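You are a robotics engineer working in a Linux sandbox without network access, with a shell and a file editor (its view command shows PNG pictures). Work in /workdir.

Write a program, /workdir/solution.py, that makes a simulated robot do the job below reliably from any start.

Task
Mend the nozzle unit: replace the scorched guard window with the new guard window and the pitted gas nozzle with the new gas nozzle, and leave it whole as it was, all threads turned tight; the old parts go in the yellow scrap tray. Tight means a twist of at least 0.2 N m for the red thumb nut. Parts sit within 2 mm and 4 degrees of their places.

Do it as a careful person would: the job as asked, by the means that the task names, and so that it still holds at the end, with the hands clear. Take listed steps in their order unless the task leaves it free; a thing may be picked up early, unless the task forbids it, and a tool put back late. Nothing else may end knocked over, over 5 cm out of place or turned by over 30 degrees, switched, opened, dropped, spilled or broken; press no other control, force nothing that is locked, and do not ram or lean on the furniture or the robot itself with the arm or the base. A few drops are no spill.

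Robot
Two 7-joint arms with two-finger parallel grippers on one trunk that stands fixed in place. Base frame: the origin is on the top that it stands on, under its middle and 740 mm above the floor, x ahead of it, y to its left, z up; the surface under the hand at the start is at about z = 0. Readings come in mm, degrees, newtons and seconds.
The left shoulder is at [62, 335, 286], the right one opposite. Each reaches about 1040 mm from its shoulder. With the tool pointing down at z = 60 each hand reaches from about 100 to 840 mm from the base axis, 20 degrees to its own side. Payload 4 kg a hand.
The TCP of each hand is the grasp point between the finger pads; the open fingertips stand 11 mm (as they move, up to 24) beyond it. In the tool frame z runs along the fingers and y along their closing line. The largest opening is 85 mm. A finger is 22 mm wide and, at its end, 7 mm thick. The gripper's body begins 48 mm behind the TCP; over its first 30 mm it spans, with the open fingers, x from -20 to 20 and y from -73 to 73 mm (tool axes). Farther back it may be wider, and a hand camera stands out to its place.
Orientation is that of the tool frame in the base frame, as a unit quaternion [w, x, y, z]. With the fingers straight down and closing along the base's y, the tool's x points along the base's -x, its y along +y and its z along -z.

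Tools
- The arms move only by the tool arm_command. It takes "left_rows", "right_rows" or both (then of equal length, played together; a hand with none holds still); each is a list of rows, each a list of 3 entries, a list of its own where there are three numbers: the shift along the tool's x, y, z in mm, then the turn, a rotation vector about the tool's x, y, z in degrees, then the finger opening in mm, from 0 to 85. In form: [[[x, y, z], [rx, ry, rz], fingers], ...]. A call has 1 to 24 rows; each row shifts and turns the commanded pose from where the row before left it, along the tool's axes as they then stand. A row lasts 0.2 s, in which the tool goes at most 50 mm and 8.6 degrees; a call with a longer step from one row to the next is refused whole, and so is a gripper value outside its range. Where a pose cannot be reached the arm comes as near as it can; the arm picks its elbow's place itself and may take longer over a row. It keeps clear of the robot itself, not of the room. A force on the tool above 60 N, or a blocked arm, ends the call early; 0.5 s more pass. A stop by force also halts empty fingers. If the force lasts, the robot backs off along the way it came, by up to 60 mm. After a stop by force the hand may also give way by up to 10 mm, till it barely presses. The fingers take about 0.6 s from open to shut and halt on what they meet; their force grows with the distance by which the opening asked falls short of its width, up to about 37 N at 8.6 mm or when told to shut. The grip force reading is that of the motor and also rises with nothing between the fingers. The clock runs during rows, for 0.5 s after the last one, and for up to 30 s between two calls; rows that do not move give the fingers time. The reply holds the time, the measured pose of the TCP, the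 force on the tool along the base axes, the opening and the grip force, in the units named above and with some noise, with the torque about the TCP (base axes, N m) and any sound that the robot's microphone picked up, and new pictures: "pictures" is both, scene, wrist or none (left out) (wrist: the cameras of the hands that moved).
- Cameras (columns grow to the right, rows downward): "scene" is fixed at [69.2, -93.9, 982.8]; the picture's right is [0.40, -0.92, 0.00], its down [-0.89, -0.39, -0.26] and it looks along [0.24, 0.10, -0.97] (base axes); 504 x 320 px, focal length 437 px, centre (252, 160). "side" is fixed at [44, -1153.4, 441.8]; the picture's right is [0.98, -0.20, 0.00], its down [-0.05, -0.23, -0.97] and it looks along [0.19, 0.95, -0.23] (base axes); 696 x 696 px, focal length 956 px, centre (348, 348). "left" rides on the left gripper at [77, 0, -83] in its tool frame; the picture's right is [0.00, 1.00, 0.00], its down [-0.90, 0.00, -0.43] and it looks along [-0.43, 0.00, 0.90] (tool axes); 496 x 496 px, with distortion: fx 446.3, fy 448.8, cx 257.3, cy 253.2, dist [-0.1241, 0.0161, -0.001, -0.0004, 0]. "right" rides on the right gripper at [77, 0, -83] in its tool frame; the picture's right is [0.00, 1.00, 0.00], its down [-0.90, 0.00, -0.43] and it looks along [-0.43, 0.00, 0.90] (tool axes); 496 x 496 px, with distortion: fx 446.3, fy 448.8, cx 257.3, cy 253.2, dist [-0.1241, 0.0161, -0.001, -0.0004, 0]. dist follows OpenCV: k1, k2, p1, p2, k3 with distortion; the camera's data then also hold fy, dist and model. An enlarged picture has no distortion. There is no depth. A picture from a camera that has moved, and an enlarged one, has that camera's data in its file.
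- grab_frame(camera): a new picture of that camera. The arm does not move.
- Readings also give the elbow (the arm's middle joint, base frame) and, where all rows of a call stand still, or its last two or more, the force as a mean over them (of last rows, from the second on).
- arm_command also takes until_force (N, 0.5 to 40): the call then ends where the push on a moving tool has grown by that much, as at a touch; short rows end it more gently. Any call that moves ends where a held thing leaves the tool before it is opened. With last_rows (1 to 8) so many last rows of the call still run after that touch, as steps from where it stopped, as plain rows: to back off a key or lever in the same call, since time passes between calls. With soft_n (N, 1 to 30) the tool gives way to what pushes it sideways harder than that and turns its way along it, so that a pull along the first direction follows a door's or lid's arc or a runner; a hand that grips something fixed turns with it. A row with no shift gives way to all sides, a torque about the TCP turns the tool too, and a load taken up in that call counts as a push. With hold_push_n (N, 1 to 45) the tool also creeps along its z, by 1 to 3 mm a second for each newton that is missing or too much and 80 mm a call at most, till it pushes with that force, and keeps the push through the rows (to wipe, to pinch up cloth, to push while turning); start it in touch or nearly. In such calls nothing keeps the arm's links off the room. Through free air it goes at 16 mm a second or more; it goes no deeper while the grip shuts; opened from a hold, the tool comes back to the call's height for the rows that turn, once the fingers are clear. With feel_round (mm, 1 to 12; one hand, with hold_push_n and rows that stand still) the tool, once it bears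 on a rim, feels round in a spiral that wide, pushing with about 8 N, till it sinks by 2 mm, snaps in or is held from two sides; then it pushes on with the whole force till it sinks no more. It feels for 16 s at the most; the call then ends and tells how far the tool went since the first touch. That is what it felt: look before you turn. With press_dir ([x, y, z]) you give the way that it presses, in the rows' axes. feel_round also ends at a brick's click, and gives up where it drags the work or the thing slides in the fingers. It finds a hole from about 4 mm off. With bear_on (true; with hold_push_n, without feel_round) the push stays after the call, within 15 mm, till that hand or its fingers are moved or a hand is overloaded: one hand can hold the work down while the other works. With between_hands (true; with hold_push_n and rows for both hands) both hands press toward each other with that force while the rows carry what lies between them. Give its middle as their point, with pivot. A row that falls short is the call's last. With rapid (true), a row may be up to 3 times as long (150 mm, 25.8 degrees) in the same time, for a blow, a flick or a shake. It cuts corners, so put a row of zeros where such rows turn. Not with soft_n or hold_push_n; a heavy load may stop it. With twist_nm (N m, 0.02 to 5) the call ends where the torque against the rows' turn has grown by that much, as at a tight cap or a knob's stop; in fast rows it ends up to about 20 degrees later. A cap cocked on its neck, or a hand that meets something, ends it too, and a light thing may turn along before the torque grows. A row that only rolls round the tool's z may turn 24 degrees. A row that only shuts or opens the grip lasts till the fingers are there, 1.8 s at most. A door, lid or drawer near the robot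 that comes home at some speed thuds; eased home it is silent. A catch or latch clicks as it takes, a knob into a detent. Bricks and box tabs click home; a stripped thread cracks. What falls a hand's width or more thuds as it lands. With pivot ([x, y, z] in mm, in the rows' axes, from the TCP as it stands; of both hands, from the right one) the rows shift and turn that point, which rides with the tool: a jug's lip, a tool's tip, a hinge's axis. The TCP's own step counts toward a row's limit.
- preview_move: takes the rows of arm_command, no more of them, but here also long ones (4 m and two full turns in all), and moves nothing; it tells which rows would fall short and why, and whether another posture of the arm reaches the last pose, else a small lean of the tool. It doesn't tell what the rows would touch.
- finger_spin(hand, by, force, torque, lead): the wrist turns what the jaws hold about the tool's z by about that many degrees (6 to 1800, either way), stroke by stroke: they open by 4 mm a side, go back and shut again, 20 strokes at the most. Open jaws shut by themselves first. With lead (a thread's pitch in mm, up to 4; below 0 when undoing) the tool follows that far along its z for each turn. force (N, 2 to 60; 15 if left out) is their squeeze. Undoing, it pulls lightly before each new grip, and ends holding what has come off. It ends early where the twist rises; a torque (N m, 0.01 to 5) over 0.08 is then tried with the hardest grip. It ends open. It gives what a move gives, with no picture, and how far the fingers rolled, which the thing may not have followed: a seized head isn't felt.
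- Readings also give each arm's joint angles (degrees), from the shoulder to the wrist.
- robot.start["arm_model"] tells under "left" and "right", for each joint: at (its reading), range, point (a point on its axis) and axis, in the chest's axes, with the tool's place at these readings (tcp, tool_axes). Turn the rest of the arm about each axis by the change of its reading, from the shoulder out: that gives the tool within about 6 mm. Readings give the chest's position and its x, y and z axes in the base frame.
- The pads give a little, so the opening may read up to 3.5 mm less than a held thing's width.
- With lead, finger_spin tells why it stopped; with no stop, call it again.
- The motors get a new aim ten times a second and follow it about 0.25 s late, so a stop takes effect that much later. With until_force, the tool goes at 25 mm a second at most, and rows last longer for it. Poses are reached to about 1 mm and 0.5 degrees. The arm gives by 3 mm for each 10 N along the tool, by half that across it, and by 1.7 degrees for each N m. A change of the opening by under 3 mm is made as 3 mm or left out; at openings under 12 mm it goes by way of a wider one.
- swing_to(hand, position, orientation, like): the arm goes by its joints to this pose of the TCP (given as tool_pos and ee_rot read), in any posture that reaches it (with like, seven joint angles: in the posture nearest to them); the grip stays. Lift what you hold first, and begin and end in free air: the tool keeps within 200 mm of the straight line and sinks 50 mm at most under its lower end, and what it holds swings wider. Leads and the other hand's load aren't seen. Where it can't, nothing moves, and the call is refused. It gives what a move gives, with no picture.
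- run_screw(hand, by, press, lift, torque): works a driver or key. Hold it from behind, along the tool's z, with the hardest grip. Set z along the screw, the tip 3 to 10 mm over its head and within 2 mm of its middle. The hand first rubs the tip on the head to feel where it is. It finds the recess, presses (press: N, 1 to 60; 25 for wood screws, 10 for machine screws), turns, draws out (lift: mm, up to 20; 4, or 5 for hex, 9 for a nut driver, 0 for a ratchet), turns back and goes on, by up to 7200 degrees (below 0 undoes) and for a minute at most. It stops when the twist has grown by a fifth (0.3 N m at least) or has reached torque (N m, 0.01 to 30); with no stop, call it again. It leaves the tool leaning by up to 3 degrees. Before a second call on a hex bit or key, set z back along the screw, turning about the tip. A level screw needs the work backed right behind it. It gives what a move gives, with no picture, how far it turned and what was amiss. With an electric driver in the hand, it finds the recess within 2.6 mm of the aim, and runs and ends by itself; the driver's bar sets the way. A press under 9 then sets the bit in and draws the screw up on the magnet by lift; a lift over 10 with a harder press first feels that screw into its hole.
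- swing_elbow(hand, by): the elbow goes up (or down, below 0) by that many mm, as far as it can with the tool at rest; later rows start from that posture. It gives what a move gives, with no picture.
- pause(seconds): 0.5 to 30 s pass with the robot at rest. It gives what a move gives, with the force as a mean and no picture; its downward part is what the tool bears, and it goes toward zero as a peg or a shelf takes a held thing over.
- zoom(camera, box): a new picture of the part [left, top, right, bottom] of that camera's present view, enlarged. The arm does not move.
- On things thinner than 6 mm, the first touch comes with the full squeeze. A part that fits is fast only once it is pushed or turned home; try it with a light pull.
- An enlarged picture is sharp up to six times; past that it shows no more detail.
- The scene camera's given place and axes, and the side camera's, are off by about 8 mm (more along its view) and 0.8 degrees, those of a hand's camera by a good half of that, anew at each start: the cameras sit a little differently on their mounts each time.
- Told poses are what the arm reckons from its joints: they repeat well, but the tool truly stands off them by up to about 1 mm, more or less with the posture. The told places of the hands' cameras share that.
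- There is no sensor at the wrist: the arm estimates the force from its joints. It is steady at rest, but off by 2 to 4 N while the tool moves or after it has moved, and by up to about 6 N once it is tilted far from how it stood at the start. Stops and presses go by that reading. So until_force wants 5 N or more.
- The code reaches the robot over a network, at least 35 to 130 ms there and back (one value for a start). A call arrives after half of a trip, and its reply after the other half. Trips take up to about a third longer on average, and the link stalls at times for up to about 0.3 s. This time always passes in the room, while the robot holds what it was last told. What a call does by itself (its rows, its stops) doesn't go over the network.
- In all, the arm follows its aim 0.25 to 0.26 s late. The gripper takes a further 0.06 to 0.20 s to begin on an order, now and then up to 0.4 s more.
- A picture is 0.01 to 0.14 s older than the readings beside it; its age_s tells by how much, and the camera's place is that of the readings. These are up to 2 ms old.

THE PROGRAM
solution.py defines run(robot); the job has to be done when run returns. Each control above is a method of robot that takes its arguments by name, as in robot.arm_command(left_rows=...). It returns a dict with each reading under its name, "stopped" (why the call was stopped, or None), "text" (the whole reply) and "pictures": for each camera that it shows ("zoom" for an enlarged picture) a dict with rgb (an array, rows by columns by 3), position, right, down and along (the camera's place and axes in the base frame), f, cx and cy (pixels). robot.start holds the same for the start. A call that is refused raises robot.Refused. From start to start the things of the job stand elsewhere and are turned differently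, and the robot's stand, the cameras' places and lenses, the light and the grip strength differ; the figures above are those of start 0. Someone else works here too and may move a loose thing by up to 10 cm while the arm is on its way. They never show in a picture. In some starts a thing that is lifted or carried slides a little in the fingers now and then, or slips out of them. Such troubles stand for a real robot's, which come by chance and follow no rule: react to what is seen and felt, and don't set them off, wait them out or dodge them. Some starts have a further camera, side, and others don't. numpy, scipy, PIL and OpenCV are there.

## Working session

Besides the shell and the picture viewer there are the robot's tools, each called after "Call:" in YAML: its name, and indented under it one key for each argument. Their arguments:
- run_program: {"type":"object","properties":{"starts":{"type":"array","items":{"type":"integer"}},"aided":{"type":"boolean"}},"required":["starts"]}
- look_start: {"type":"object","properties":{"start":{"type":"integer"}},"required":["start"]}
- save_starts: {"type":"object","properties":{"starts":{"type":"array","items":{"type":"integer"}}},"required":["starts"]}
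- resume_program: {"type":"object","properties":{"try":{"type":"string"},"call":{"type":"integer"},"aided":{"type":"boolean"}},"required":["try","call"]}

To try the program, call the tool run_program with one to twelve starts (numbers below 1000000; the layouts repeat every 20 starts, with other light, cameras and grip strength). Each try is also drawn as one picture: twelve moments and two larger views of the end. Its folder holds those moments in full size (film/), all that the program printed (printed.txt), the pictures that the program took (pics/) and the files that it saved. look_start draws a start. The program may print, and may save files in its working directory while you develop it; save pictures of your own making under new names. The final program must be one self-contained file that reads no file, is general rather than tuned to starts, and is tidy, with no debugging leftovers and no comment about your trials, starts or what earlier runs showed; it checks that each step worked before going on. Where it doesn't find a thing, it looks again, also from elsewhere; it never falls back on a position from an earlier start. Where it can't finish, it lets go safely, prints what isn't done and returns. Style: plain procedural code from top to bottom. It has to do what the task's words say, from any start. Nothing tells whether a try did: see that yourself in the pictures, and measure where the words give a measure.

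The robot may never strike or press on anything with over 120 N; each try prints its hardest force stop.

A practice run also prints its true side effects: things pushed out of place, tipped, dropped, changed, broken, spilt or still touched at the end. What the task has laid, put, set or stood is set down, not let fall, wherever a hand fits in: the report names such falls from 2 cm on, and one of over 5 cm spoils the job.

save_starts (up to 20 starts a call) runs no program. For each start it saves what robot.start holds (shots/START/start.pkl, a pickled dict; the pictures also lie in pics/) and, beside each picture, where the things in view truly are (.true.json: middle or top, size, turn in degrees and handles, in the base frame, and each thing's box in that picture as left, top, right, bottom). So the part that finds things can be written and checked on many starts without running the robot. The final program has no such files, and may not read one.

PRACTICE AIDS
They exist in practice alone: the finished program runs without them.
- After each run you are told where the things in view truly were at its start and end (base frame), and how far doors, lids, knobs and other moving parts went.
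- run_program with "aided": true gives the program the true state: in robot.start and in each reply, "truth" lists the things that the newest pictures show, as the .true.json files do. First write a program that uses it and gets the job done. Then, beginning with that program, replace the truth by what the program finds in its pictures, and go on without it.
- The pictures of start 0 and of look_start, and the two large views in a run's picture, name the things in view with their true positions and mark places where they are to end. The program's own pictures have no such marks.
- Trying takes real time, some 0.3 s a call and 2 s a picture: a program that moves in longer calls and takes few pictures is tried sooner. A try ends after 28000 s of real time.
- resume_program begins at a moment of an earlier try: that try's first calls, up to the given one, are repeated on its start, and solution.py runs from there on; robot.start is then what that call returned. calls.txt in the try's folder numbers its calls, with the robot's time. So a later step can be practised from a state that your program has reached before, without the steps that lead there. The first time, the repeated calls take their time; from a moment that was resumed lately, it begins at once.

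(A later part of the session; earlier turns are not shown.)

Call:
run_program:
  starts: [505,506,507,508,509,510,511,512,513,514,515,516]
  aided: true

```text
start 505: the program ran to its end; ended at 1014 s after 555 calls; force stops 0; side effects: none; picture: runs/027_start505/film.png
truly, at the start (base frame, mm): new guard window middle [335.0, 150.0, 7.0], turned 33.0 degrees; cross jet block middle [285.0, 30.0, 79.0], turned -90.0 degrees; new gas nozzle middle [291.0, 226.0, 24.0], turned -91.0 degrees; nozzle retainer middle [285.0, 30.0, 95.0], turned -90.0 degrees; red thumb nut middle [285.0, 82.0, 106.0], turned -90.0 degrees; red thumb nut middle [285.0, -22.0, 106.0], turned -90.0 degrees; pitted gas nozzle middle [285.0, 30.0, 110.0], turned -90.0 degrees; yellow scrap tray top [157.0, -138.0, 4.0], turned -96.0 degrees; nozzle unit leaflet middle [541.0, 145.0, 133.0], turned -92.0 degrees; yellow scrap tray middle [157.0, -138.0, 15.0], turned -96.0 degrees
truly, at the end (base frame, mm): new guard window middle [285.0, 30.0, 69.0], turned 33.0 degrees; cross jet block middle [285.0, 30.0, 79.0], turned -90.0 degrees; new gas nozzle middle [285.0, 30.0, 110.0], turned -93.0 degrees; nozzle retainer middle [285.0, 30.0, 95.0], turned -90.0 degrees; red thumb nut middle [285.0, 82.0, 106.0], turned 81.0 degrees; red thumb nut middle [285.0, -22.0, 106.0], turned -4.0 degrees; scorched guard window middle [160.0, -108.0, 11.0], turned -86.0 degrees; pitted gas nozzle middle [153.0, -169.0, 28.0], turned -127.0 degrees; yellow scrap tray top [157.0, -138.0, 4.0], turned -96.0 degrees
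[147] the retainer slipped out of the fingers
[179] the retainer slipped out of the fingers
[211] the retainer slipped out of the fingers
[363] the new nozzle slipped out of the fingers
t=1014 calls=555 cpu=99

start 506: the program ran to its end; ended at 876 s after 438 calls; force stops 0; side effects: none; picture: runs/027_start506/film.png
truly, at the start (base frame, mm): new guard window middle [256.0, 34.0, 7.0], turned -14.0 degrees; cross jet block middle [335.0, -70.0, 79.0], turned -90.0 degrees; new gas nozzle middle [343.0, 127.0, 24.0], turned -34.0 degrees; nozzle retainer middle [335.0, -70.0, 95.0], turned -90.0 degrees; red thumb nut middle [335.0, -18.0, 106.0], turned -90.0 degrees; red thumb nut middle [335.0, -122.0, 106.0], turned -90.0 degrees; pitted gas nozzle middle [335.0, -70.0, 110.0], turned -90.0 degrees; yellow scrap tray top [316.0, -293.0, 4.0], turned -94.0 degrees; nozzle unit leaflet middle [628.0, -173.0, 133.0], turned -92.0 degrees; yellow scrap tray middle [316.0, -293.0, 15.0], turned -94.0 degrees
truly, at the end (base frame, mm): new guard window middle [335.0, -70.0, 69.0], turned -14.0 degrees; cross jet block middle [335.0, -70.0, 79.0], turned -90.0 degrees; new gas nozzle middle [335.0, -70.0, 110.0], turned -34.0 degrees; nozzle retainer middle [335.0, -70.0, 95.0], turned -90.0 degrees; red thumb nut middle [335.0, -18.0, 106.0], turned -117.0 degrees; red thumb nut middle [335.0, -122.0, 106.0], turned 33.0 degrees; scorched guard window middle [313.0, -326.0, 11.0], turned -73.0 degrees; pitted gas nozzle middle [313.0, -259.0, 28.0], turned -83.0 degrees; yellow scrap tray top [316.0, -293.0, 4.0], turned -94.0 degrees
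t=876 calls=438 cpu=73

start 507: the program ran to its end; ended at 832 s after 433 calls; force stops 0; side effects: none; picture: runs/027_start507/film.png
truly, at the start (base frame, mm): new guard window middle [191.0, -124.0, 7.0], turned 13.0 degrees; cross jet block middle [185.0, 30.0, 79.0], turned -90.0 degrees; new gas nozzle middle [177.0, 260.0, 24.0], turned -86.0 degrees; nozzle retainer middle [185.0, 30.0, 95.0], turned -90.0 degrees; red thumb nut middle [185.0, 82.0, 106.0], turned -90.0 degrees; red thumb nut middle [185.0, -22.0, 106.0], turned -90.0 degrees; pitted gas nozzle middle [185.0, 30.0, 110.0], turned -90.0 degrees; yellow scrap tray top [252.0, -277.0, 4.0], turned -57.0 degrees; nozzle unit leaflet middle [396.0, 117.0, 133.0], turned -75.0 degrees; yellow scrap tray middle [252.0, -277.0, 15.0], turned -57.0 degrees
truly, at the end (base frame, mm): new guard window middle [185.0, 30.0, 69.0], turned 10.0 degrees; cross jet block middle [185.0, 30.0, 79.0], turned -90.0 degrees; new gas nozzle middle [185.0, 30.0, 110.0], turned -5.0 degrees; nozzle retainer middle [185.0, 30.0, 95.0], turned -90.0 degrees; red thumb nut middle [185.0, 82.0, 106.0], turned 33.0 degrees; red thumb nut middle [185.0, -22.0, 106.0], turned -32.0 degrees; scorched guard window middle [270.0, -306.0, 11.0], turned -67.0 degrees; pitted gas nozzle middle [233.0, -252.0, 28.0], turned -87.0 degrees; yellow scrap tray top [252.0, -277.0, 4.0], turned -57.0 degrees
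t=832 calls=433 cpu=48

start 508: the program ran to its end; ended at 1057 s after 530 calls; force stops 0; side effects: none; picture: runs/027_start508/film.png
truly, at the start (base frame, mm): new guard window middle [430.0, 274.0, 7.0], turned 99.0 degrees; cross jet block middle [335.0, -20.0, 79.0], turned -90.0 degrees; new gas nozzle middle [421.0, 190.0, 24.0], turned -23.0 degrees; nozzle retainer middle [335.0, -20.0, 95.0], turned -90.0 degrees; red thumb nut middle [335.0, 32.0, 106.0], turned -90.0 degrees; red thumb nut middle [335.0, -72.0, 106.0], turned -90.0 degrees; pitted gas nozzle middle [335.0, -20.0, 110.0], turned -90.0 degrees; yellow scrap tray top [380.0, -332.0, 4.0], turned -72.0 degrees; nozzle unit leaflet middle [599.0, -123.0, 133.0], turned -88.0 degrees; yellow scrap tray middle [380.0, -332.0, 15.0], turned -72.0 degrees
truly, at the end (base frame, mm): new guard window middle [335.0, -20.0, 69.0], turned 59.0 degrees; cross jet block middle [335.0, -20.0, 79.0], turned -90.0 degrees; new gas nozzle middle [336.0, -20.0, 110.0], turned -23.0 degrees; nozzle retainer middle [335.0, -20.0, 95.0], turned -90.0 degrees; red thumb nut middle [335.0, 32.0, 106.0], turned 46.0 degrees; red thumb nut middle [335.0, -72.0, 106.0], turned 88.0 degrees; scorched guard window middle [392.0, -363.0, 11.0], turned 159.0 degrees; pitted gas nozzle middle [365.0, -300.0, 28.0], turned -132.0 degrees; yellow scrap tray top [380.0, -332.0, 4.0], turned -72.0 degrees
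[312] the retainer slipped out of the fingers
[351] the retainer slipped out of the fingers
t=1057 calls=530 cpu=94

start 509: the program ran to its end; ended at 834 s after 422 calls; force stops 0; side effects: none; picture: runs/027_start509/film.png
truly, at the start (base frame, mm): new guard window middle [386.0, 109.0, 7.0], turned 110.0 degrees; cross jet block middle [285.0, 130.0, 79.0], turned -90.0 degrees; new gas nozzle middle [206.0, 133.0, 24.0], turned 128.0 degrees; nozzle retainer middle [285.0, 130.0, 95.0], turned -90.0 degrees; red thumb nut middle [285.0, 182.0, 106.0], turned -90.0 degrees; red thumb nut middle [285.0, 78.0, 106.0], turned -90.0 degrees; pitted gas nozzle middle [285.0, 130.0, 110.0], turned -90.0 degrees; yellow scrap tray top [219.0, -173.0, 4.0], turned -89.0 degrees; nozzle unit leaflet middle [550.0, 197.0, 133.0], turned -91.0 degrees; yellow scrap tray middle [219.0, -173.0, 15.0], turned -89.0 degrees
truly, at the end (base frame, mm): new guard window middle [285.0, 130.0, 69.0], turned 110.0 degrees; cross jet block middle [285.0, 130.0, 79.0], turned -90.0 degrees; new gas nozzle middle [285.0, 130.0, 110.0], turned 139.0 degrees; nozzle retainer middle [285.0, 130.0, 95.0], turned -90.0 degrees; red thumb nut middle [285.0, 182.0, 106.0], turned 47.0 degrees; red thumb nut middle [285.0, 78.0, 106.0], turned -90.0 degrees; scorched guard window middle [219.0, -143.0, 11.0], turned -119.0 degrees; pitted gas nozzle middle [220.0, -207.0, 28.0], turned -119.0 degrees; yellow scrap tray top [219.0, -173.0, 4.0], turned -89.0 degrees
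t=834 calls=422 cpu=45

start 510: the program ran to its end; ended at 876 s after 452 calls; force stops 0; side effects: none; picture: runs/027_start510/film.png
truly, at the start (base frame, mm): new guard window middle [346.0, 202.0, 7.0], turned 69.0 degrees; cross jet block middle [335.0, -20.0, 79.0], turned -90.0 degrees; new gas nozzle middle [266.0, 267.0, 24.0], turned 83.0 degrees; nozzle retainer middle [335.0, -20.0, 95.0], turned -90.0 degrees; red thumb nut middle [335.0, 32.0, 106.0], turned -90.0 degrees; red thumb nut middle [335.0, -72.0, 106.0], turned -90.0 degrees; pitted gas nozzle middle [335.0, -20.0, 110.0], turned -90.0 degrees; yellow scrap tray top [289.0, -261.0, 4.0], turned -102.0 degrees; nozzle unit leaflet middle [569.0, -115.0, 133.0], turned -104.0 degrees; yellow scrap tray middle [289.0, -261.0, 15.0], turned -102.0 degrees
truly, at the end (base frame, mm): new guard window middle [335.0, -20.0, 69.0], turned 69.0 degrees; cross jet block middle [335.0, -20.0, 79.0], turned -90.0 degrees; new gas nozzle middle [335.0, -20.0, 110.0], turned 82.0 degrees; nozzle retainer middle [335.0, -20.0, 95.0], turned -90.0 degrees; red thumb nut middle [335.0, 32.0, 106.0], turned -32.0 degrees; red thumb nut middle [335.0, -72.0, 106.0], turned 0.0 degrees; scorched guard window middle [282.0, -292.0, 11.0], turned -122.0 degrees; pitted gas nozzle middle [293.0, -224.0, 28.0], turned -133.0 degrees; yellow scrap tray top [289.0, -261.0, 4.0], turned -102.0 degrees
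[185] the block slipped out of the fingers
t=876 calls=452 cpu=66

start 511: the program ran to its end; ended at 796 s after 420 calls; force stops 0; side effects: none; picture: runs/027_start511/film.png
truly, at the start (base frame, mm): new guard window middle [340.0, 134.0, 7.0], turned -92.0 degrees; cross jet block middle [335.0, -20.0, 79.0], turned -90.0 degrees; new gas nozzle middle [278.0, 182.0, 24.0], turned 93.0 degrees; nozzle retainer middle [335.0, -20.0, 95.0], turned -90.0 degrees; red thumb nut middle [335.0, 32.0, 106.0], turned -90.0 degrees; red thumb nut middle [335.0, -72.0, 106.0], turned -90.0 degrees; pitted gas nozzle middle [335.0, -20.0, 110.0], turned -90.0 degrees; yellow scrap tray top [217.0, -262.0, 4.0], turned -112.0 degrees; nozzle unit leaflet middle [535.0, -113.0, 133.0], turned -93.0 degrees; yellow scrap tray middle [217.0, -262.0, 15.0], turned -112.0 degrees
truly, at the end (base frame, mm): new guard window middle [335.0, -20.0, 69.0], turned -93.0 degrees; cross jet block middle [335.0, -20.0, 79.0], turned -90.0 degrees; new gas nozzle middle [335.0, -20.0, 110.0], turned 93.0 degrees; nozzle retainer middle [335.0, -19.0, 95.0], turned -90.0 degrees; red thumb nut middle [335.0, 32.0, 106.0], turned -9.0 degrees; red thumb nut middle [335.0, -72.0, 106.0], turned 14.0 degrees; scorched guard window middle [205.0, -294.0, 11.0], turned -102.0 degrees; pitted gas nozzle middle [228.0, -230.0, 28.0], turned -141.0 degrees; yellow scrap tray top [217.0, -263.0, 4.0], turned -112.0 degrees
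t=796 calls=420 cpu=47

start 512: the program ran to its end; ended at 834 s after 426 calls; force stops 0; side effects: none; picture: runs/027_start512/film.png
truly, at the start (base frame, mm): new guard window middle [304.0, 87.0, 7.0], turned 147.0 degrees; cross jet block middle [335.0, -20.0, 79.0], turned -90.0 degrees; new gas nozzle middle [267.0, 271.0, 24.0], turned 33.0 degrees; nozzle retainer middle [335.0, -20.0, 95.0], turned -90.0 degrees; red thumb nut middle [335.0, 32.0, 106.0], turned -90.0 degrees; red thumb nut middle [335.0, -72.0, 106.0], turned -90.0 degrees; pitted gas nozzle middle [335.0, -20.0, 110.0], turned -90.0 degrees; yellow scrap tray top [237.0, -243.0, 4.0], turned -61.0 degrees; nozzle unit leaflet middle [593.0, -17.0, 133.0], turned -82.0 degrees; yellow scrap tray middle [237.0, -243.0, 15.0], turned -61.0 degrees
truly, at the end (base frame, mm): new guard window middle [335.0, -20.0, 69.0], turned 147.0 degrees; cross jet block middle [335.0, -20.0, 79.0], turned -90.0 degrees; new gas nozzle middle [335.0, -20.0, 110.0], turned 13.0 degrees; nozzle retainer middle [335.0, -20.0, 95.0], turned -90.0 degrees; red thumb nut middle [335.0, 32.0, 106.0], turned -32.0 degrees; red thumb nut middle [335.0, -72.0, 106.0], turned 80.0 degrees; scorched guard window middle [253.0, -271.0, 11.0], turned -41.0 degrees; pitted gas nozzle middle [213.0, -212.0, 28.0], turned -92.0 degrees; yellow scrap tray top [237.0, -243.0, 4.0], turned -61.0 degrees
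t=834 calls=426 cpu=48

start 513: the program ran to its end; ended at 1049 s after 579 calls; force stops 0; side effects: none; picture: runs/027_start513/film.png
truly, at the start (base frame, mm): new guard window middle [373.0, 221.0, 7.0], turned -35.0 degrees; cross jet block middle [335.0, -20.0, 79.0], turned -90.0 degrees; new gas nozzle middle [176.0, 5.0, 24.0], turned 25.0 degrees; nozzle retainer middle [335.0, -20.0, 95.0], turned -90.0 degrees; red thumb nut middle [335.0, 32.0, 106.0], turned -90.0 degrees; red thumb nut middle [335.0, -72.0, 106.0], turned -90.0 degrees; pitted gas nozzle middle [335.0, -20.0, 110.0], turned -90.0 degrees; yellow scrap tray top [311.0, -257.0, 4.0], turned -78.0 degrees; nozzle unit leaflet middle [564.0, -130.0, 133.0], turned -91.0 degrees; yellow scrap tray middle [311.0, -257.0, 15.0], turned -78.0 degrees
truly, at the end (base frame, mm): new guard window middle [335.0, -20.0, 69.0], turned -34.0 degrees; cross jet block middle [335.0, -20.0, 79.0], turned -90.0 degrees; new gas nozzle middle [335.0, -20.0, 110.0], turned 15.0 degrees; nozzle retainer middle [335.0, -20.0, 95.0], turned -90.0 degrees; red thumb nut middle [335.0, 32.0, 106.0], turned -46.0 degrees; red thumb nut middle [335.0, -72.0, 106.0], turned 58.0 degrees; scorched guard window middle [317.0, -289.0, 11.0], turned -48.0 degrees; pitted gas nozzle middle [305.0, -226.0, 28.0], turned -89.0 degrees; yellow scrap tray top [311.0, -257.0, 4.0], turned -78.0 degrees
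[156] the retainer slipped out of the fingers
[304] the new nozzle slipped out of the fingers
[362] the retainer slipped out of the fingers
[435] the first nut slipped out of the fingers
t=1049 calls=579 cpu=133

start 514: the program ran to its end; ended at 936 s after 475 calls; force stops 0; side effects: none; picture: runs/027_start514/film.png
truly, at the start (base frame, mm): new guard window middle [263.0, 293.0, 7.0], turned -178.0 degrees; cross jet block middle [285.0, -20.0, 79.0], turned -90.0 degrees; new gas nozzle middle [161.0, -17.0, 24.0], turned -37.0 degrees; nozzle retainer middle [285.0, -20.0, 95.0], turned -90.0 degrees; red thumb nut middle [285.0, 32.0, 106.0], turned -90.0 degrees; red thumb nut middle [285.0, -72.0, 106.0], turned -90.0 degrees; pitted gas nozzle middle [285.0, -20.0, 110.0], turned -90.0 degrees; yellow scrap tray top [421.0, -304.0, 4.0], turned -127.0 degrees; nozzle unit leaflet middle [489.0, 86.0, 133.0], turned -72.0 degrees; yellow scrap tray middle [421.0, -304.0, 15.0], turned -127.0 degrees
truly, at the end (base frame, mm): new guard window middle [285.0, -19.0, 69.0], turned 176.0 degrees; cross jet block middle [285.0, -20.0, 79.0], turned -90.0 degrees; new gas nozzle middle [285.0, -20.0, 110.0], turned -37.0 degrees; nozzle retainer middle [285.0, -20.0, 95.0], turned -90.0 degrees; red thumb nut middle [285.0, 32.0, 106.0], turned -26.0 degrees; red thumb nut middle [285.0, -72.0, 106.0], turned 0.0 degrees; scorched guard window middle [401.0, -331.0, 11.0], turned -97.0 degrees; pitted gas nozzle middle [436.0, -279.0, 28.0], turned -97.0 degrees; yellow scrap tray top [421.0, -304.0, 4.0], turned -127.0 degrees
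[300] the retainer slipped out of the fingers
t=936 calls=475 cpu=61

start 515: the program ran to its end; ended at 842 s after 427 calls; force stops 0; side effects: none; picture: runs/027_start515/film.png
truly, at the start (base frame, mm): new guard window middle [334.0, 212.0, 7.0], turned 12.0 degrees; cross jet block middle [285.0, 30.0, 79.0], turned -90.0 degrees; new gas nozzle middle [222.0, 164.0, 24.0], turned 85.0 degrees; nozzle retainer middle [285.0, 30.0, 95.0], turned -90.0 degrees; red thumb nut middle [285.0, 82.0, 106.0], turned -90.0 degrees; red thumb nut middle [285.0, -22.0, 106.0], turned -90.0 degrees; pitted gas nozzle middle [285.0, 30.0, 110.0], turned -90.0 degrees; yellow scrap tray top [283.0, -185.0, 4.0], turned -76.0 degrees; nozzle unit leaflet middle [544.0, -51.0, 133.0], turned -80.0 degrees; yellow scrap tray middle [283.0, -185.0, 15.0], turned -76.0 degrees
truly, at the end (base frame, mm): new guard window middle [285.0, 30.0, 69.0], turned 12.0 degrees; cross jet block middle [285.0, 30.0, 79.0], turned -90.0 degrees; new gas nozzle middle [285.0, 30.0, 110.0], turned 85.0 degrees; nozzle retainer middle [285.0, 30.0, 95.0], turned -90.0 degrees; red thumb nut middle [285.0, 82.0, 106.0], turned 0.0 degrees; red thumb nut middle [285.0, -22.0, 106.0], turned -97.0 degrees; scorched guard window middle [290.0, -218.0, 11.0], turned -106.0 degrees; pitted gas nozzle middle [271.0, -154.0, 28.0], turned -45.0 degrees; yellow scrap tray top [283.0, -186.0, 4.0], turned -76.0 degrees
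t=842 calls=427 cpu=45

start 516: the program ran to its end; ended at 910 s after 459 calls; force stops 0; side effects: none; picture: runs/027_start516/film.png
truly, at the start (base frame, mm): new guard window middle [120.0, -1.0, 7.0], turned -2.0 degrees; cross jet block middle [235.0, -120.0, 79.0], turned -90.0 degrees; new gas nozzle middle [130.0, 112.0, 24.0], turned 63.0 degrees; nozzle retainer middle [235.0, -120.0, 95.0], turned -90.0 degrees; red thumb nut middle [235.0, -68.0, 106.0], turned -90.0 degrees; red thumb nut middle [235.0, -172.0, 106.0], turned -90.0 degrees; pitted gas nozzle middle [235.0, -120.0, 110.0], turned -90.0 degrees; yellow scrap tray top [215.0, -416.0, 4.0], turned -76.0 degrees; nozzle unit leaflet middle [430.0, -103.0, 133.0], turned -86.0 degrees; bracket leaflet middle [841.0, -120.0, 133.0], turned 90.0 degrees
truly, at the end (base frame, mm): new guard window middle [235.0, -120.0, 69.0], turned 78.0 degrees; cross jet block middle [235.0, -120.0, 79.0], turned -90.0 degrees; new gas nozzle middle [235.0, -120.0, 110.0], turned 63.0 degrees; nozzle retainer middle [235.0, -120.0, 95.0], turned -90.0 degrees; red thumb nut middle [235.0, -68.0, 106.0], turned 49.0 degrees; red thumb nut middle [235.0, -172.0, 106.0], turned 78.0 degrees; scorched guard window middle [223.0, -447.0, 11.0], turned 125.0 degrees; pitted gas nozzle middle [198.0, -379.0, 28.0], turned -105.0 degrees; yellow scrap tray top [215.0, -416.0, 4.0], turned -76.0 degrees
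t=910 calls=459 cpu=51
```

```bash
cd /workdir; cat dev/ev.py; python3 dev/ev.py 027 500
```

```text
import sys,re,glob,numpy as np
for d in sorted(glob.glob(f'/workdir/runs/{sys.argv[1]}_start*'),key=lambda d:int(d.split('start')[1])):
    L=open(d+'/log.txt').read().split('\n'); ev=[]; el=[]; name=''; spins=[]; dest=''; ndone=0
    for l in L:
        w=l.split()
        if len(w)<3: continue
        if w[2]=='bring': name=''.join(x[:3] for x in w[3:-1]); dest=w[-1]
        if 'PRINT done' in l: ndone+=1
        m=re.search(r'el (-?\d+),(-?\d+),(-?\d+)',l)
        if m: el.append(int(m[3]))
        t=None
        if re.search(r'-> (approach|insert|set_down|screw_on|calibrate|lower_onto|lift_off) False',l): t=w[3][:5]+'F'
        if 'feel_round' in l: t='feel'
        if w[2]=='take' and abs(float(l.split('|')[1].split()[1]))>35: t='flip'
        if '* preview' in l: t='short'
        if w[2]=='find' and ndone<12: t='find'
        if 'PRINT' in l and 'done' not in l: t='"'+' '.join(w[3:7])+'"'
        if 'measure_held' in l and 'False' in l: t='heldF'
        if 'back_in_seat' in l and 'False' in l and dest=='unit' and ndone<12: t='seatF'
        if 'STOP' in l and not re.search('changed by as much|twist at the wrist|felt|feel',l): t='STOP:'+l.split('STOP')[1].split(':',1)[-1][:30]
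        if 'heard' in l: t=(t or '')+'+'+l.split('heard:')[1][:8].strip()
        if 'finger_sp' in l:
            m=re.search(r'rolled: (-?[\d.]+)',l); spins.append((m[1][:-2] if m else '?')+('T' if 'twist at' in l else '-'))
        if t: ev.append(f'{w[0]}:{name}:{t}')
    print(d.split('_')[-1],'el',min(el),'spin',','.join(spins),'|',' '.join(ev)[:int(sys.argv[2]) if len(sys.argv)>2 else 420])
start505 el 455 spin 1T,1T | 147:ret:STOP: the held thing left the tool; 147:ret:"the retainer slipped out" 149:ret:find 179:ret:STOP: the held thing left the tool; 179:ret:"the retainer slipped out" 181:ret:find 211:ret:STOP: the held thing left the tool; 211:ret:"the retainer slipped out" 214:ret:find 363:newnoz:STOP: the held thing left the tool; 363:newnoz:"the new nozzle slipped" 365:newnoz:find 368:newnoz:seatF 371:newnoz:seatF 374:newnoz:seatF 377:newnoz:seatF 380:newnoz:seatF 383:newnoz:seatF 386:newnoz:seatF
start506 el 425 spin 70T,1T | 32::find 270:newnoz:approF
start507 el 433 spin 47T,198T | 265:newnoz:find 268:newnoz:seatF 268:newnoz:approF
start508 el 411 spin 221T,300-,0T | 224:newwin:approF 269:newnoz:approF 295:ret:find 298:ret:seatF 299:ret:approF 312:ret:STOP: the held thing left the tool; 312:ret:"the retainer slipped out" 314:ret:find 317:ret:seatF 323:ret:seatF 326:ret:seatF 329:ret:seatF 332:ret:seatF 335:ret:seatF 351:ret:STOP: the held thing left the tool; 351:ret:"the retainer slipped out" 353:ret:find 356:ret:seatF 363:ret:seatF 366:ret:seatF 369:ret:seatF 372:ret:seatF 375:ret:seatF
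start509 el 458 spin 250T,1T | 
start510 el 434 spin 219T,43T | 185:blo:STOP: the held thing left the tool; 185:blo:"the block slipped out" 187:blo:find
start511 el 466 spin 1T,2T | 
start512 el 483 spin 219T,11T | 258:newnoz:approF
start513 el 431 spin 2T,2T | 31::find 156:ret:STOP: the held thing left the tool; 156:ret:"the retainer slipped out" 158:ret:find 304:newnoz:STOP: the held thing left the tool; 304:newnoz:"the new nozzle slipped" 306:newnoz:find 309:newnoz:seatF 312:newnoz:seatF 315:newnoz:seatF 318:newnoz:seatF 321:newnoz:seatF 324:newnoz:seatF 327:newnoz:seatF 362:ret:STOP: the held thing left the tool; 362:ret:"the retainer slipped out" 365:ret:find 371:ret:seatF 374:ret:seatF 377:ret:seatF 380:ret:seatF 383:ret:seatF 395:ret:inserF 395:
start514 el 416 spin 57T,2T | 226:newwin:approF 300:ret:STOP: the held thing left the tool; 300:ret:"the retainer slipped out" 302:ret:find 305:ret:seatF 311:ret:seatF 314:ret:seatF 317:ret:seatF 320:ret:seatF 323:ret:seatF
start515 el 431 spin 12T,220T | 222:newwin:approF
start516 el 425 spin 21T,2T | 237:newwin:approF 276:blo:feel 288:newnoz:approF
```

```bash
cd /workdir; cat dev/lg.sh; dev/lg.sh 027_start513 384 412 200
```

```text
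#!/bin/bash
# usage: lg.sh run from to  -- compact log
awk -v a=$2 -v b=$3 '$1>=a && $1<=b' runs/$1/log.txt | grep -v -E "travel <.*True|still_there.*True|remeasure_unit|-> (park|bring|hover|lower_onto True|approach True|pick True|set_down True)|pictures| park$|swing_elb|plan_grips|PRINT done" | sed -E 's/arm_comma //; s/ +/ /g; s/cpu [0-9.]+//; s/\x27//g; s/STOP stopped in row ([0-9]+) \((left|right) hand\): the force on the tool changed by as much.*/TOUCH\1/; s/ (-?179\.[0-9]|-?180\.0)>/>/g; s/until_force/uf/; s/^ ?([0-9]+) [0-9.]+/\1/' | cut -c1-${4:-170}
384 * R 1 <290.2 -243.9 240.6|120.3 0.2> o 68.4 F [ 0.4 1.1 -0.4] Tz 0.21 j7 61 el 145,-498,662 
386 * R 9 <336.3 -20.4 178.3|89.5 -0.2> o 68.4 F [ 1.7 0. -0.1] Tz 0.18 j7 10 el 290,-294,637 
388 * R 4 <334.2 -19.9 126.4|89.6 0.2> o 68.4 F [ 1.3 -1.7 0.6] Tz 0.02 j7 6 el 311,-273,619 
390 * R 3 {uf: 9} <334.9 -20.8 112.3|90.0 -0.2> o 68.4 F [-0.1 -1.3 -0.6] Tz 0.01 j7 6 el 316,-270,614 
392 * R 1 <334.8 -20.8 112.4|90.0 -0.2> o 54.0 F [-0.2 -1.8 1.4] Tz -0.07 j7 6 el 316,-270,614 
392 take retainer <-0.0 -0.0 21.4|180.0 0.0> -> None <0.6 -0.0 20.4|180.0 0.0> 
393 * R 2 <334.3 -20.5 127.7|90.0 -0.2> o 54.0 F [-0.7 -0.2 -3. ] Tz -0.07 j7 6 el 312,-278,619 
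394 measure shot retainer -> (<334.5 -20.2 107.3|-90.1 -0.3 0.0>,1.47) ERR [-0.5 -0.2 0.3] yaw -0.1 tilt 0 raw 0.87 
394 measure shot retainer -> (<334.5 -20.1 107.6|-90.1 -0.1 0.0>,1.43) ERR [-0.5 -0.1 0.6] yaw -0.1 tilt 0 raw 0.83 
394 measure shot retainer -> (<334.6 -20.4 107.1|-90.2 -0.6 0.1>,1.52) ERR [-0.4 -0.3 0.1] yaw -0.2 tilt 0 raw 0.92 
394 measure_held shot -> True <0.6 -0.2 20.3|-179.9 -0.5> 
395 * R 4 <334.2 -20.6 162.9|90.0 -0.2> o 54.0 F [ 1.1 -0.2 -0.9] Tz -0.16 j7 9 el 296,-290,632 
395 insert retainer
395 line_up retainer
395 hover retainer unit
395 -> line_up None 
395 -> insert False 
395 insert retainer
395 line_up retainer
395 hover retainer unit
395 -> line_up None 
395 -> insert False 
395 set_down retainer aside
395 hover retainer aside
397 * R 15 <160.8 154.6 43.6|89.9 -0.5> o 54.0 F [ 0.2 0.4 -0.5] Tz 0.25 j7 -24 el 263,-71,549 
398 measure shot retainer -> (<161.4 154.4 23.7|-90.3 -0.1 0.1>,1.53) ERR [ 0.4 -0.6 -0.3] yaw -0.3 tilt 0 raw 0.93 
398 measure shot retainer -> (<161.4 154.5 23.8|-90.3 -0.1 0.2>,1.51) ERR [ 0.4 -0.5 -0.2] yaw -0.3 tilt 0 raw 0.91 
398 measure shot retainer -> (<161.4 154.4 23.7|-90.3 -0.1 0.1>,1.53) ERR [ 0.4 -0.6 -0.3] yaw -0.3 tilt 0 raw 0.93 
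398 measure_held shot -> True <0.3 -0.4 20.3|-179.8 -0.6> 
398 lower_onto <160.0 154.8 0.0|-90.0 0.0 0.0>
399 * R 3 {uf: 9} <159.1 155.3 30.1|90.0 -0.4> o 54.0 F [-0.5 0. 0.2] Tz 0.11 j7 -24 el 262,-64,542 
400 * R 8 {uf: 6} <159.7 154.9 20.3|90.3 -0.4> o 54.0 F [-0.1 -1.3 2.6] Tz 0.04 j7 -24 el 264,-61,537 TOUCH6
401 * R 1 <159.8 154.6 20.3|90.3 -0.9> o 68.4 F [ 0.8 -0.1 -0.3] Tz 0.13 j7 -25 el 263,-61,538 
402 * R 2 <159.5 155.0 76.5|90.4 -0.9> o 68.4 F [-0.1 -1.4 -1.7] Tz -0.20 j7 -21 el 258,-88,567 
403 back_in_seat shot retainer -> False 
403 measure shot retainer -> (<159.7 155.4 -0.0|-90.0 -0.0 0.0>,1.55) ERR [-0.3 -0.6 -0. ] yaw 0.0 tilt 0 raw 0.95 
403 pick retainer unit 0
403 approach retainer right <-0.0 -0.0 21.4|180.0 0.0>
404 * R 1 <159.7 154.5 76.2|90.3 -1.0> o 68.4 F [ 0. -1.5 -1.6] Tz -0.20 j7 -21 el 258,-87,567 
406 * R 3 <160.0 155.9 86.8|89.8 0.0> o 68.4 F [-0.3 1.3 -1.7] Tz -0.07 j7 -20 el 257,-89,569 
407 measure shot retainer -> (<159.7 155.3 -0.0|-90.0 -0.0 0.0>,1.54) ERR [-0.3 -0.7 -0. ] yaw -0.0 tilt 0 raw 0.94 
408 * R 4 <159.7 154.9 33.8|90.2 0.2> o 68.4 F [ 0. -0.4 1.1] Tz 0.12 j7 -23 el 259,-64,544 
409 measure shot retainer -> (<160.0 155.2 -0.0|-90.0 -0.0 0.0>,1.55) ERR [-0. -0.8 -0. ] yaw 0.0 tilt 0 raw 0.95 
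410 * R 3 {uf: 9} <159.2 155.4 21.3|90.2 0.2> o 68.4 F [ 0.5 -0.1 0.6] Tz 0.28 j7 -24 el 262,-58,536 
411 measure shot retainer -> (<160.0 155.0 0.0|-90.0 -0.0 0.0>,1.46) ERR [-0. -1. 0.] yaw 0.0 tilt 0 raw 0.86 
412 * R 1 <159.5 155.4 21.6|89.8 0.2> o 54.0 F [0.9 0.2 0.6] Tz 0.21 j7 -25 el 262,-58,536 
412 take retainer <-0.0 -0.0 21.4|180.0 0.0> -> None <-0.3 -0.0 21.6|180.0 0.0> 
```

```bash
cd /workdir; dev/lg.sh 027_start513 352 384 170 | grep -v -E "^[0-9]+ (measure shot (first|second|old|tray|new)|look_over|-> look_over|\* [LR])" | head -50; grep -h "spot shot retainer\|measure shot retainer" runs/027_start513/log.txt | awk '{print $1, $7,$8,$9,$10,$11, $12, $13,$14,$15,$16,$17,$18}' | awk '$1>=140 && $1<200' | grep -v None | head -20
```

```text
352 measure shot retainer -> (<159.8 155.5 0.0|-89.8 -0.0 0.0>,1.49) ERR [-0.2 -0.5 0. ] yaw -0.8 tilt 0 raw 0.89 
354 measure shot retainer -> (<159.8 155.1 0.0|-89.8 -0.0 0.0>,1.46) ERR [-0.2 -0.9 0. ] yaw -0.8 tilt 0 raw 0.86 
355 take retainer <-0.0 -0.0 21.4|180.0 0.0> -> None <-0.5 -0.0 21.2|180.0 0.0> 
357 measure shot retainer -> (<160.2 154.8 15.0|-89.8 -0.4 -0.1>,1.55) ERR [ 0.2 -1.2 0. ] yaw 0.2 tilt 0 raw 0.95 
357 measure shot retainer -> (<160.2 154.6 14.9|-89.8 -0.3 -0.1>,1.54) ERR [ 0.2 -1.4 -0.1] yaw 0.2 tilt 0 raw 0.94 
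357 measure shot retainer -> (<160.2 154.7 15.0|-89.8 -0.4 -0.1>,1.56) ERR [ 0.2 -1.2 -0. ] yaw 0.2 tilt 0 raw 0.96 
357 measure_held shot -> True <-0.2 -0.3 21.3|-180.0 -0.2> 
357 insert retainer
357 line_up retainer
357 hover retainer unit
360 measure shot retainer -> (<335.1 -20.6 146.2|-90.3 -0.2 0.1>,1.49) ERR [ 0.1 -0.5 -0.8] yaw -0.3 tilt 0 raw 0.89 
360 measure shot retainer -> (<335.1 -20.5 146.1|-90.3 -0.3 0.0>,1.50) ERR [ 0.1 -0.5 -0.9] yaw -0.3 tilt 0 raw 0.90 
360 measure shot retainer -> (<335.1 -20.6 146.0|-90.3 -0.4 0.0>,1.52) ERR [ 0.1 -0.6 -1. ] yaw -0.3 tilt 0 raw 0.92 
360 measure_held shot -> True <-0.3 -0.3 21.4|-180.0 -0.4> 
361 -> line_up <334.9 -20.4 92.0|-90.3 -0.0 -0.0> 
362 PRINT the retainer slipped out of the fingers
365 find retainer
368 measure shot retainer -> (<334.3 -20.4 92.2|-90.3 -0.3 0.6>,1.56) ERR [-0.7 -0.4 0.2] yaw -0.3 tilt 0 raw 0.96 
368 back_in_seat shot retainer -> True 
368 -> find None 
371 back_in_seat shot tray -> False 
371 spot shot tray -> True <310.4 -257.4 0.0|-78.9 0.0 -0.0>ERR [-0.6 -0.4 0. ] yaw -0.9 tilt 0 
374 back_in_seat shot first nut -> False 
374 spot shot first nut -> True <284.3 129.4 0.0|60.0 0.0 -0.0>ERR [-0.7 -0.6 0. ] yaw 0.0 tilt 0 
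377 back_in_seat shot second nut -> False 
377 spot shot second nut -> True <410.0 129.4 0.0|60.0 0.0 -0.0>ERR [-1. -0.6 0. ] yaw 0.0 tilt 0 
380 back_in_seat shot old nozzle -> False 
380 spot shot old nozzle -> True <304.0 -227.2 4.0|1.2 0.0 -0.0>ERR [-1. -1.2 0. ] yaw 0.0 tilt 0 
383 back_in_seat shot old window -> False 
383 spot shot old window -> True <315.9 -288.9 4.0|1.2 0.0 0.0>ERR [-1.1 0.1 0. ] yaw 0.0 tilt 0 
383 pick retainer unit 0
383 approach retainer right <-0.0 -0.0 21.4|180.0 0.0>
153 (<335.0 -20.1 106.5|-90.4 -0.5 0.5>,1.55) ERR [ 0. -0.1 0.5] yaw -0.4
153 (<335.0 -20.1 106.4|-90.4 -0.5 0.6>,1.53) ERR [ 0. -0.1 0.4] yaw -0.4
153 (<335.0 -20.2 106.3|-90.4 -0.7 0.5>,1.53) ERR [ 0. -0.2 0.3] yaw -0.4
161 (<142.3 156.5 -0.0|-87.4 -0.0 0.0>,1.55) ERR [-0.7 -0.5 -0. ] yaw -0.4
161 (<304.5 -32.3 19.0|-56.6 3.0 -30.2>,0.99) ERR [ 162.8 -188.6 18.6] yaw 30.4
161 (<314.7 -47.1 11.7|-58.2 1.1 -16.3>,1.07) ERR [ 172.4 -203.7 11.6] yaw 28.8
161 True <142.3 156.5 -0.0|-87.4 -0.0 0.0>ERR [-0.7 -0.5 -0. ] yaw -0.4
180 (<143.1 156.4 -0.0|-87.4 -0.0 0.0>,1.54) ERR [ 0.1 -0.6 -0. ] yaw
182 (<143.2 156.3 0.0|-87.4 -0.0 0.0>,1.52) ERR [ 0.2 -0.7 0. ] yaw
184 (<143.1 156.0 0.0|-87.4 -0.0 0.0>,1.49) ERR [ 0.1 -1. 0. ] yaw
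187 (<143.3 156.2 14.8|-87.4 -0.4 -0.1>,1.50) ERR [ 0.3 -0.8 -0.2] yaw -0.4
187 (<143.3 156.0 14.7|-87.4 -0.3 -0.1>,1.50) ERR [ 0.3 -0.9 -0.3] yaw -0.4
187 (<143.3 156.2 14.7|-87.4 -0.5 -0.1>,1.51) ERR [ 0.3 -0.8 -0.3] yaw -0.4
190 (<160.4 155.1 25.1|-90.4 -0.1 0.1>,1.53) ERR [ 0.4 -0.9 0.1] yaw -0.4
190 (<160.4 155.1 25.1|-90.4 -0.1 0.1>,1.54) ERR [ 0.4 -0.9 0.1] yaw -0.4
190 (<160.4 155.1 25.1|-90.4 -0.1 0.1>,1.53) ERR [ 0.4 -0.9 0.1] yaw -0.4
195 (<159.8 155.3 0.0|-89.8 -0.0 0.0>,1.54) ERR [-0.2 -0.7 0. ] yaw -0.8
```

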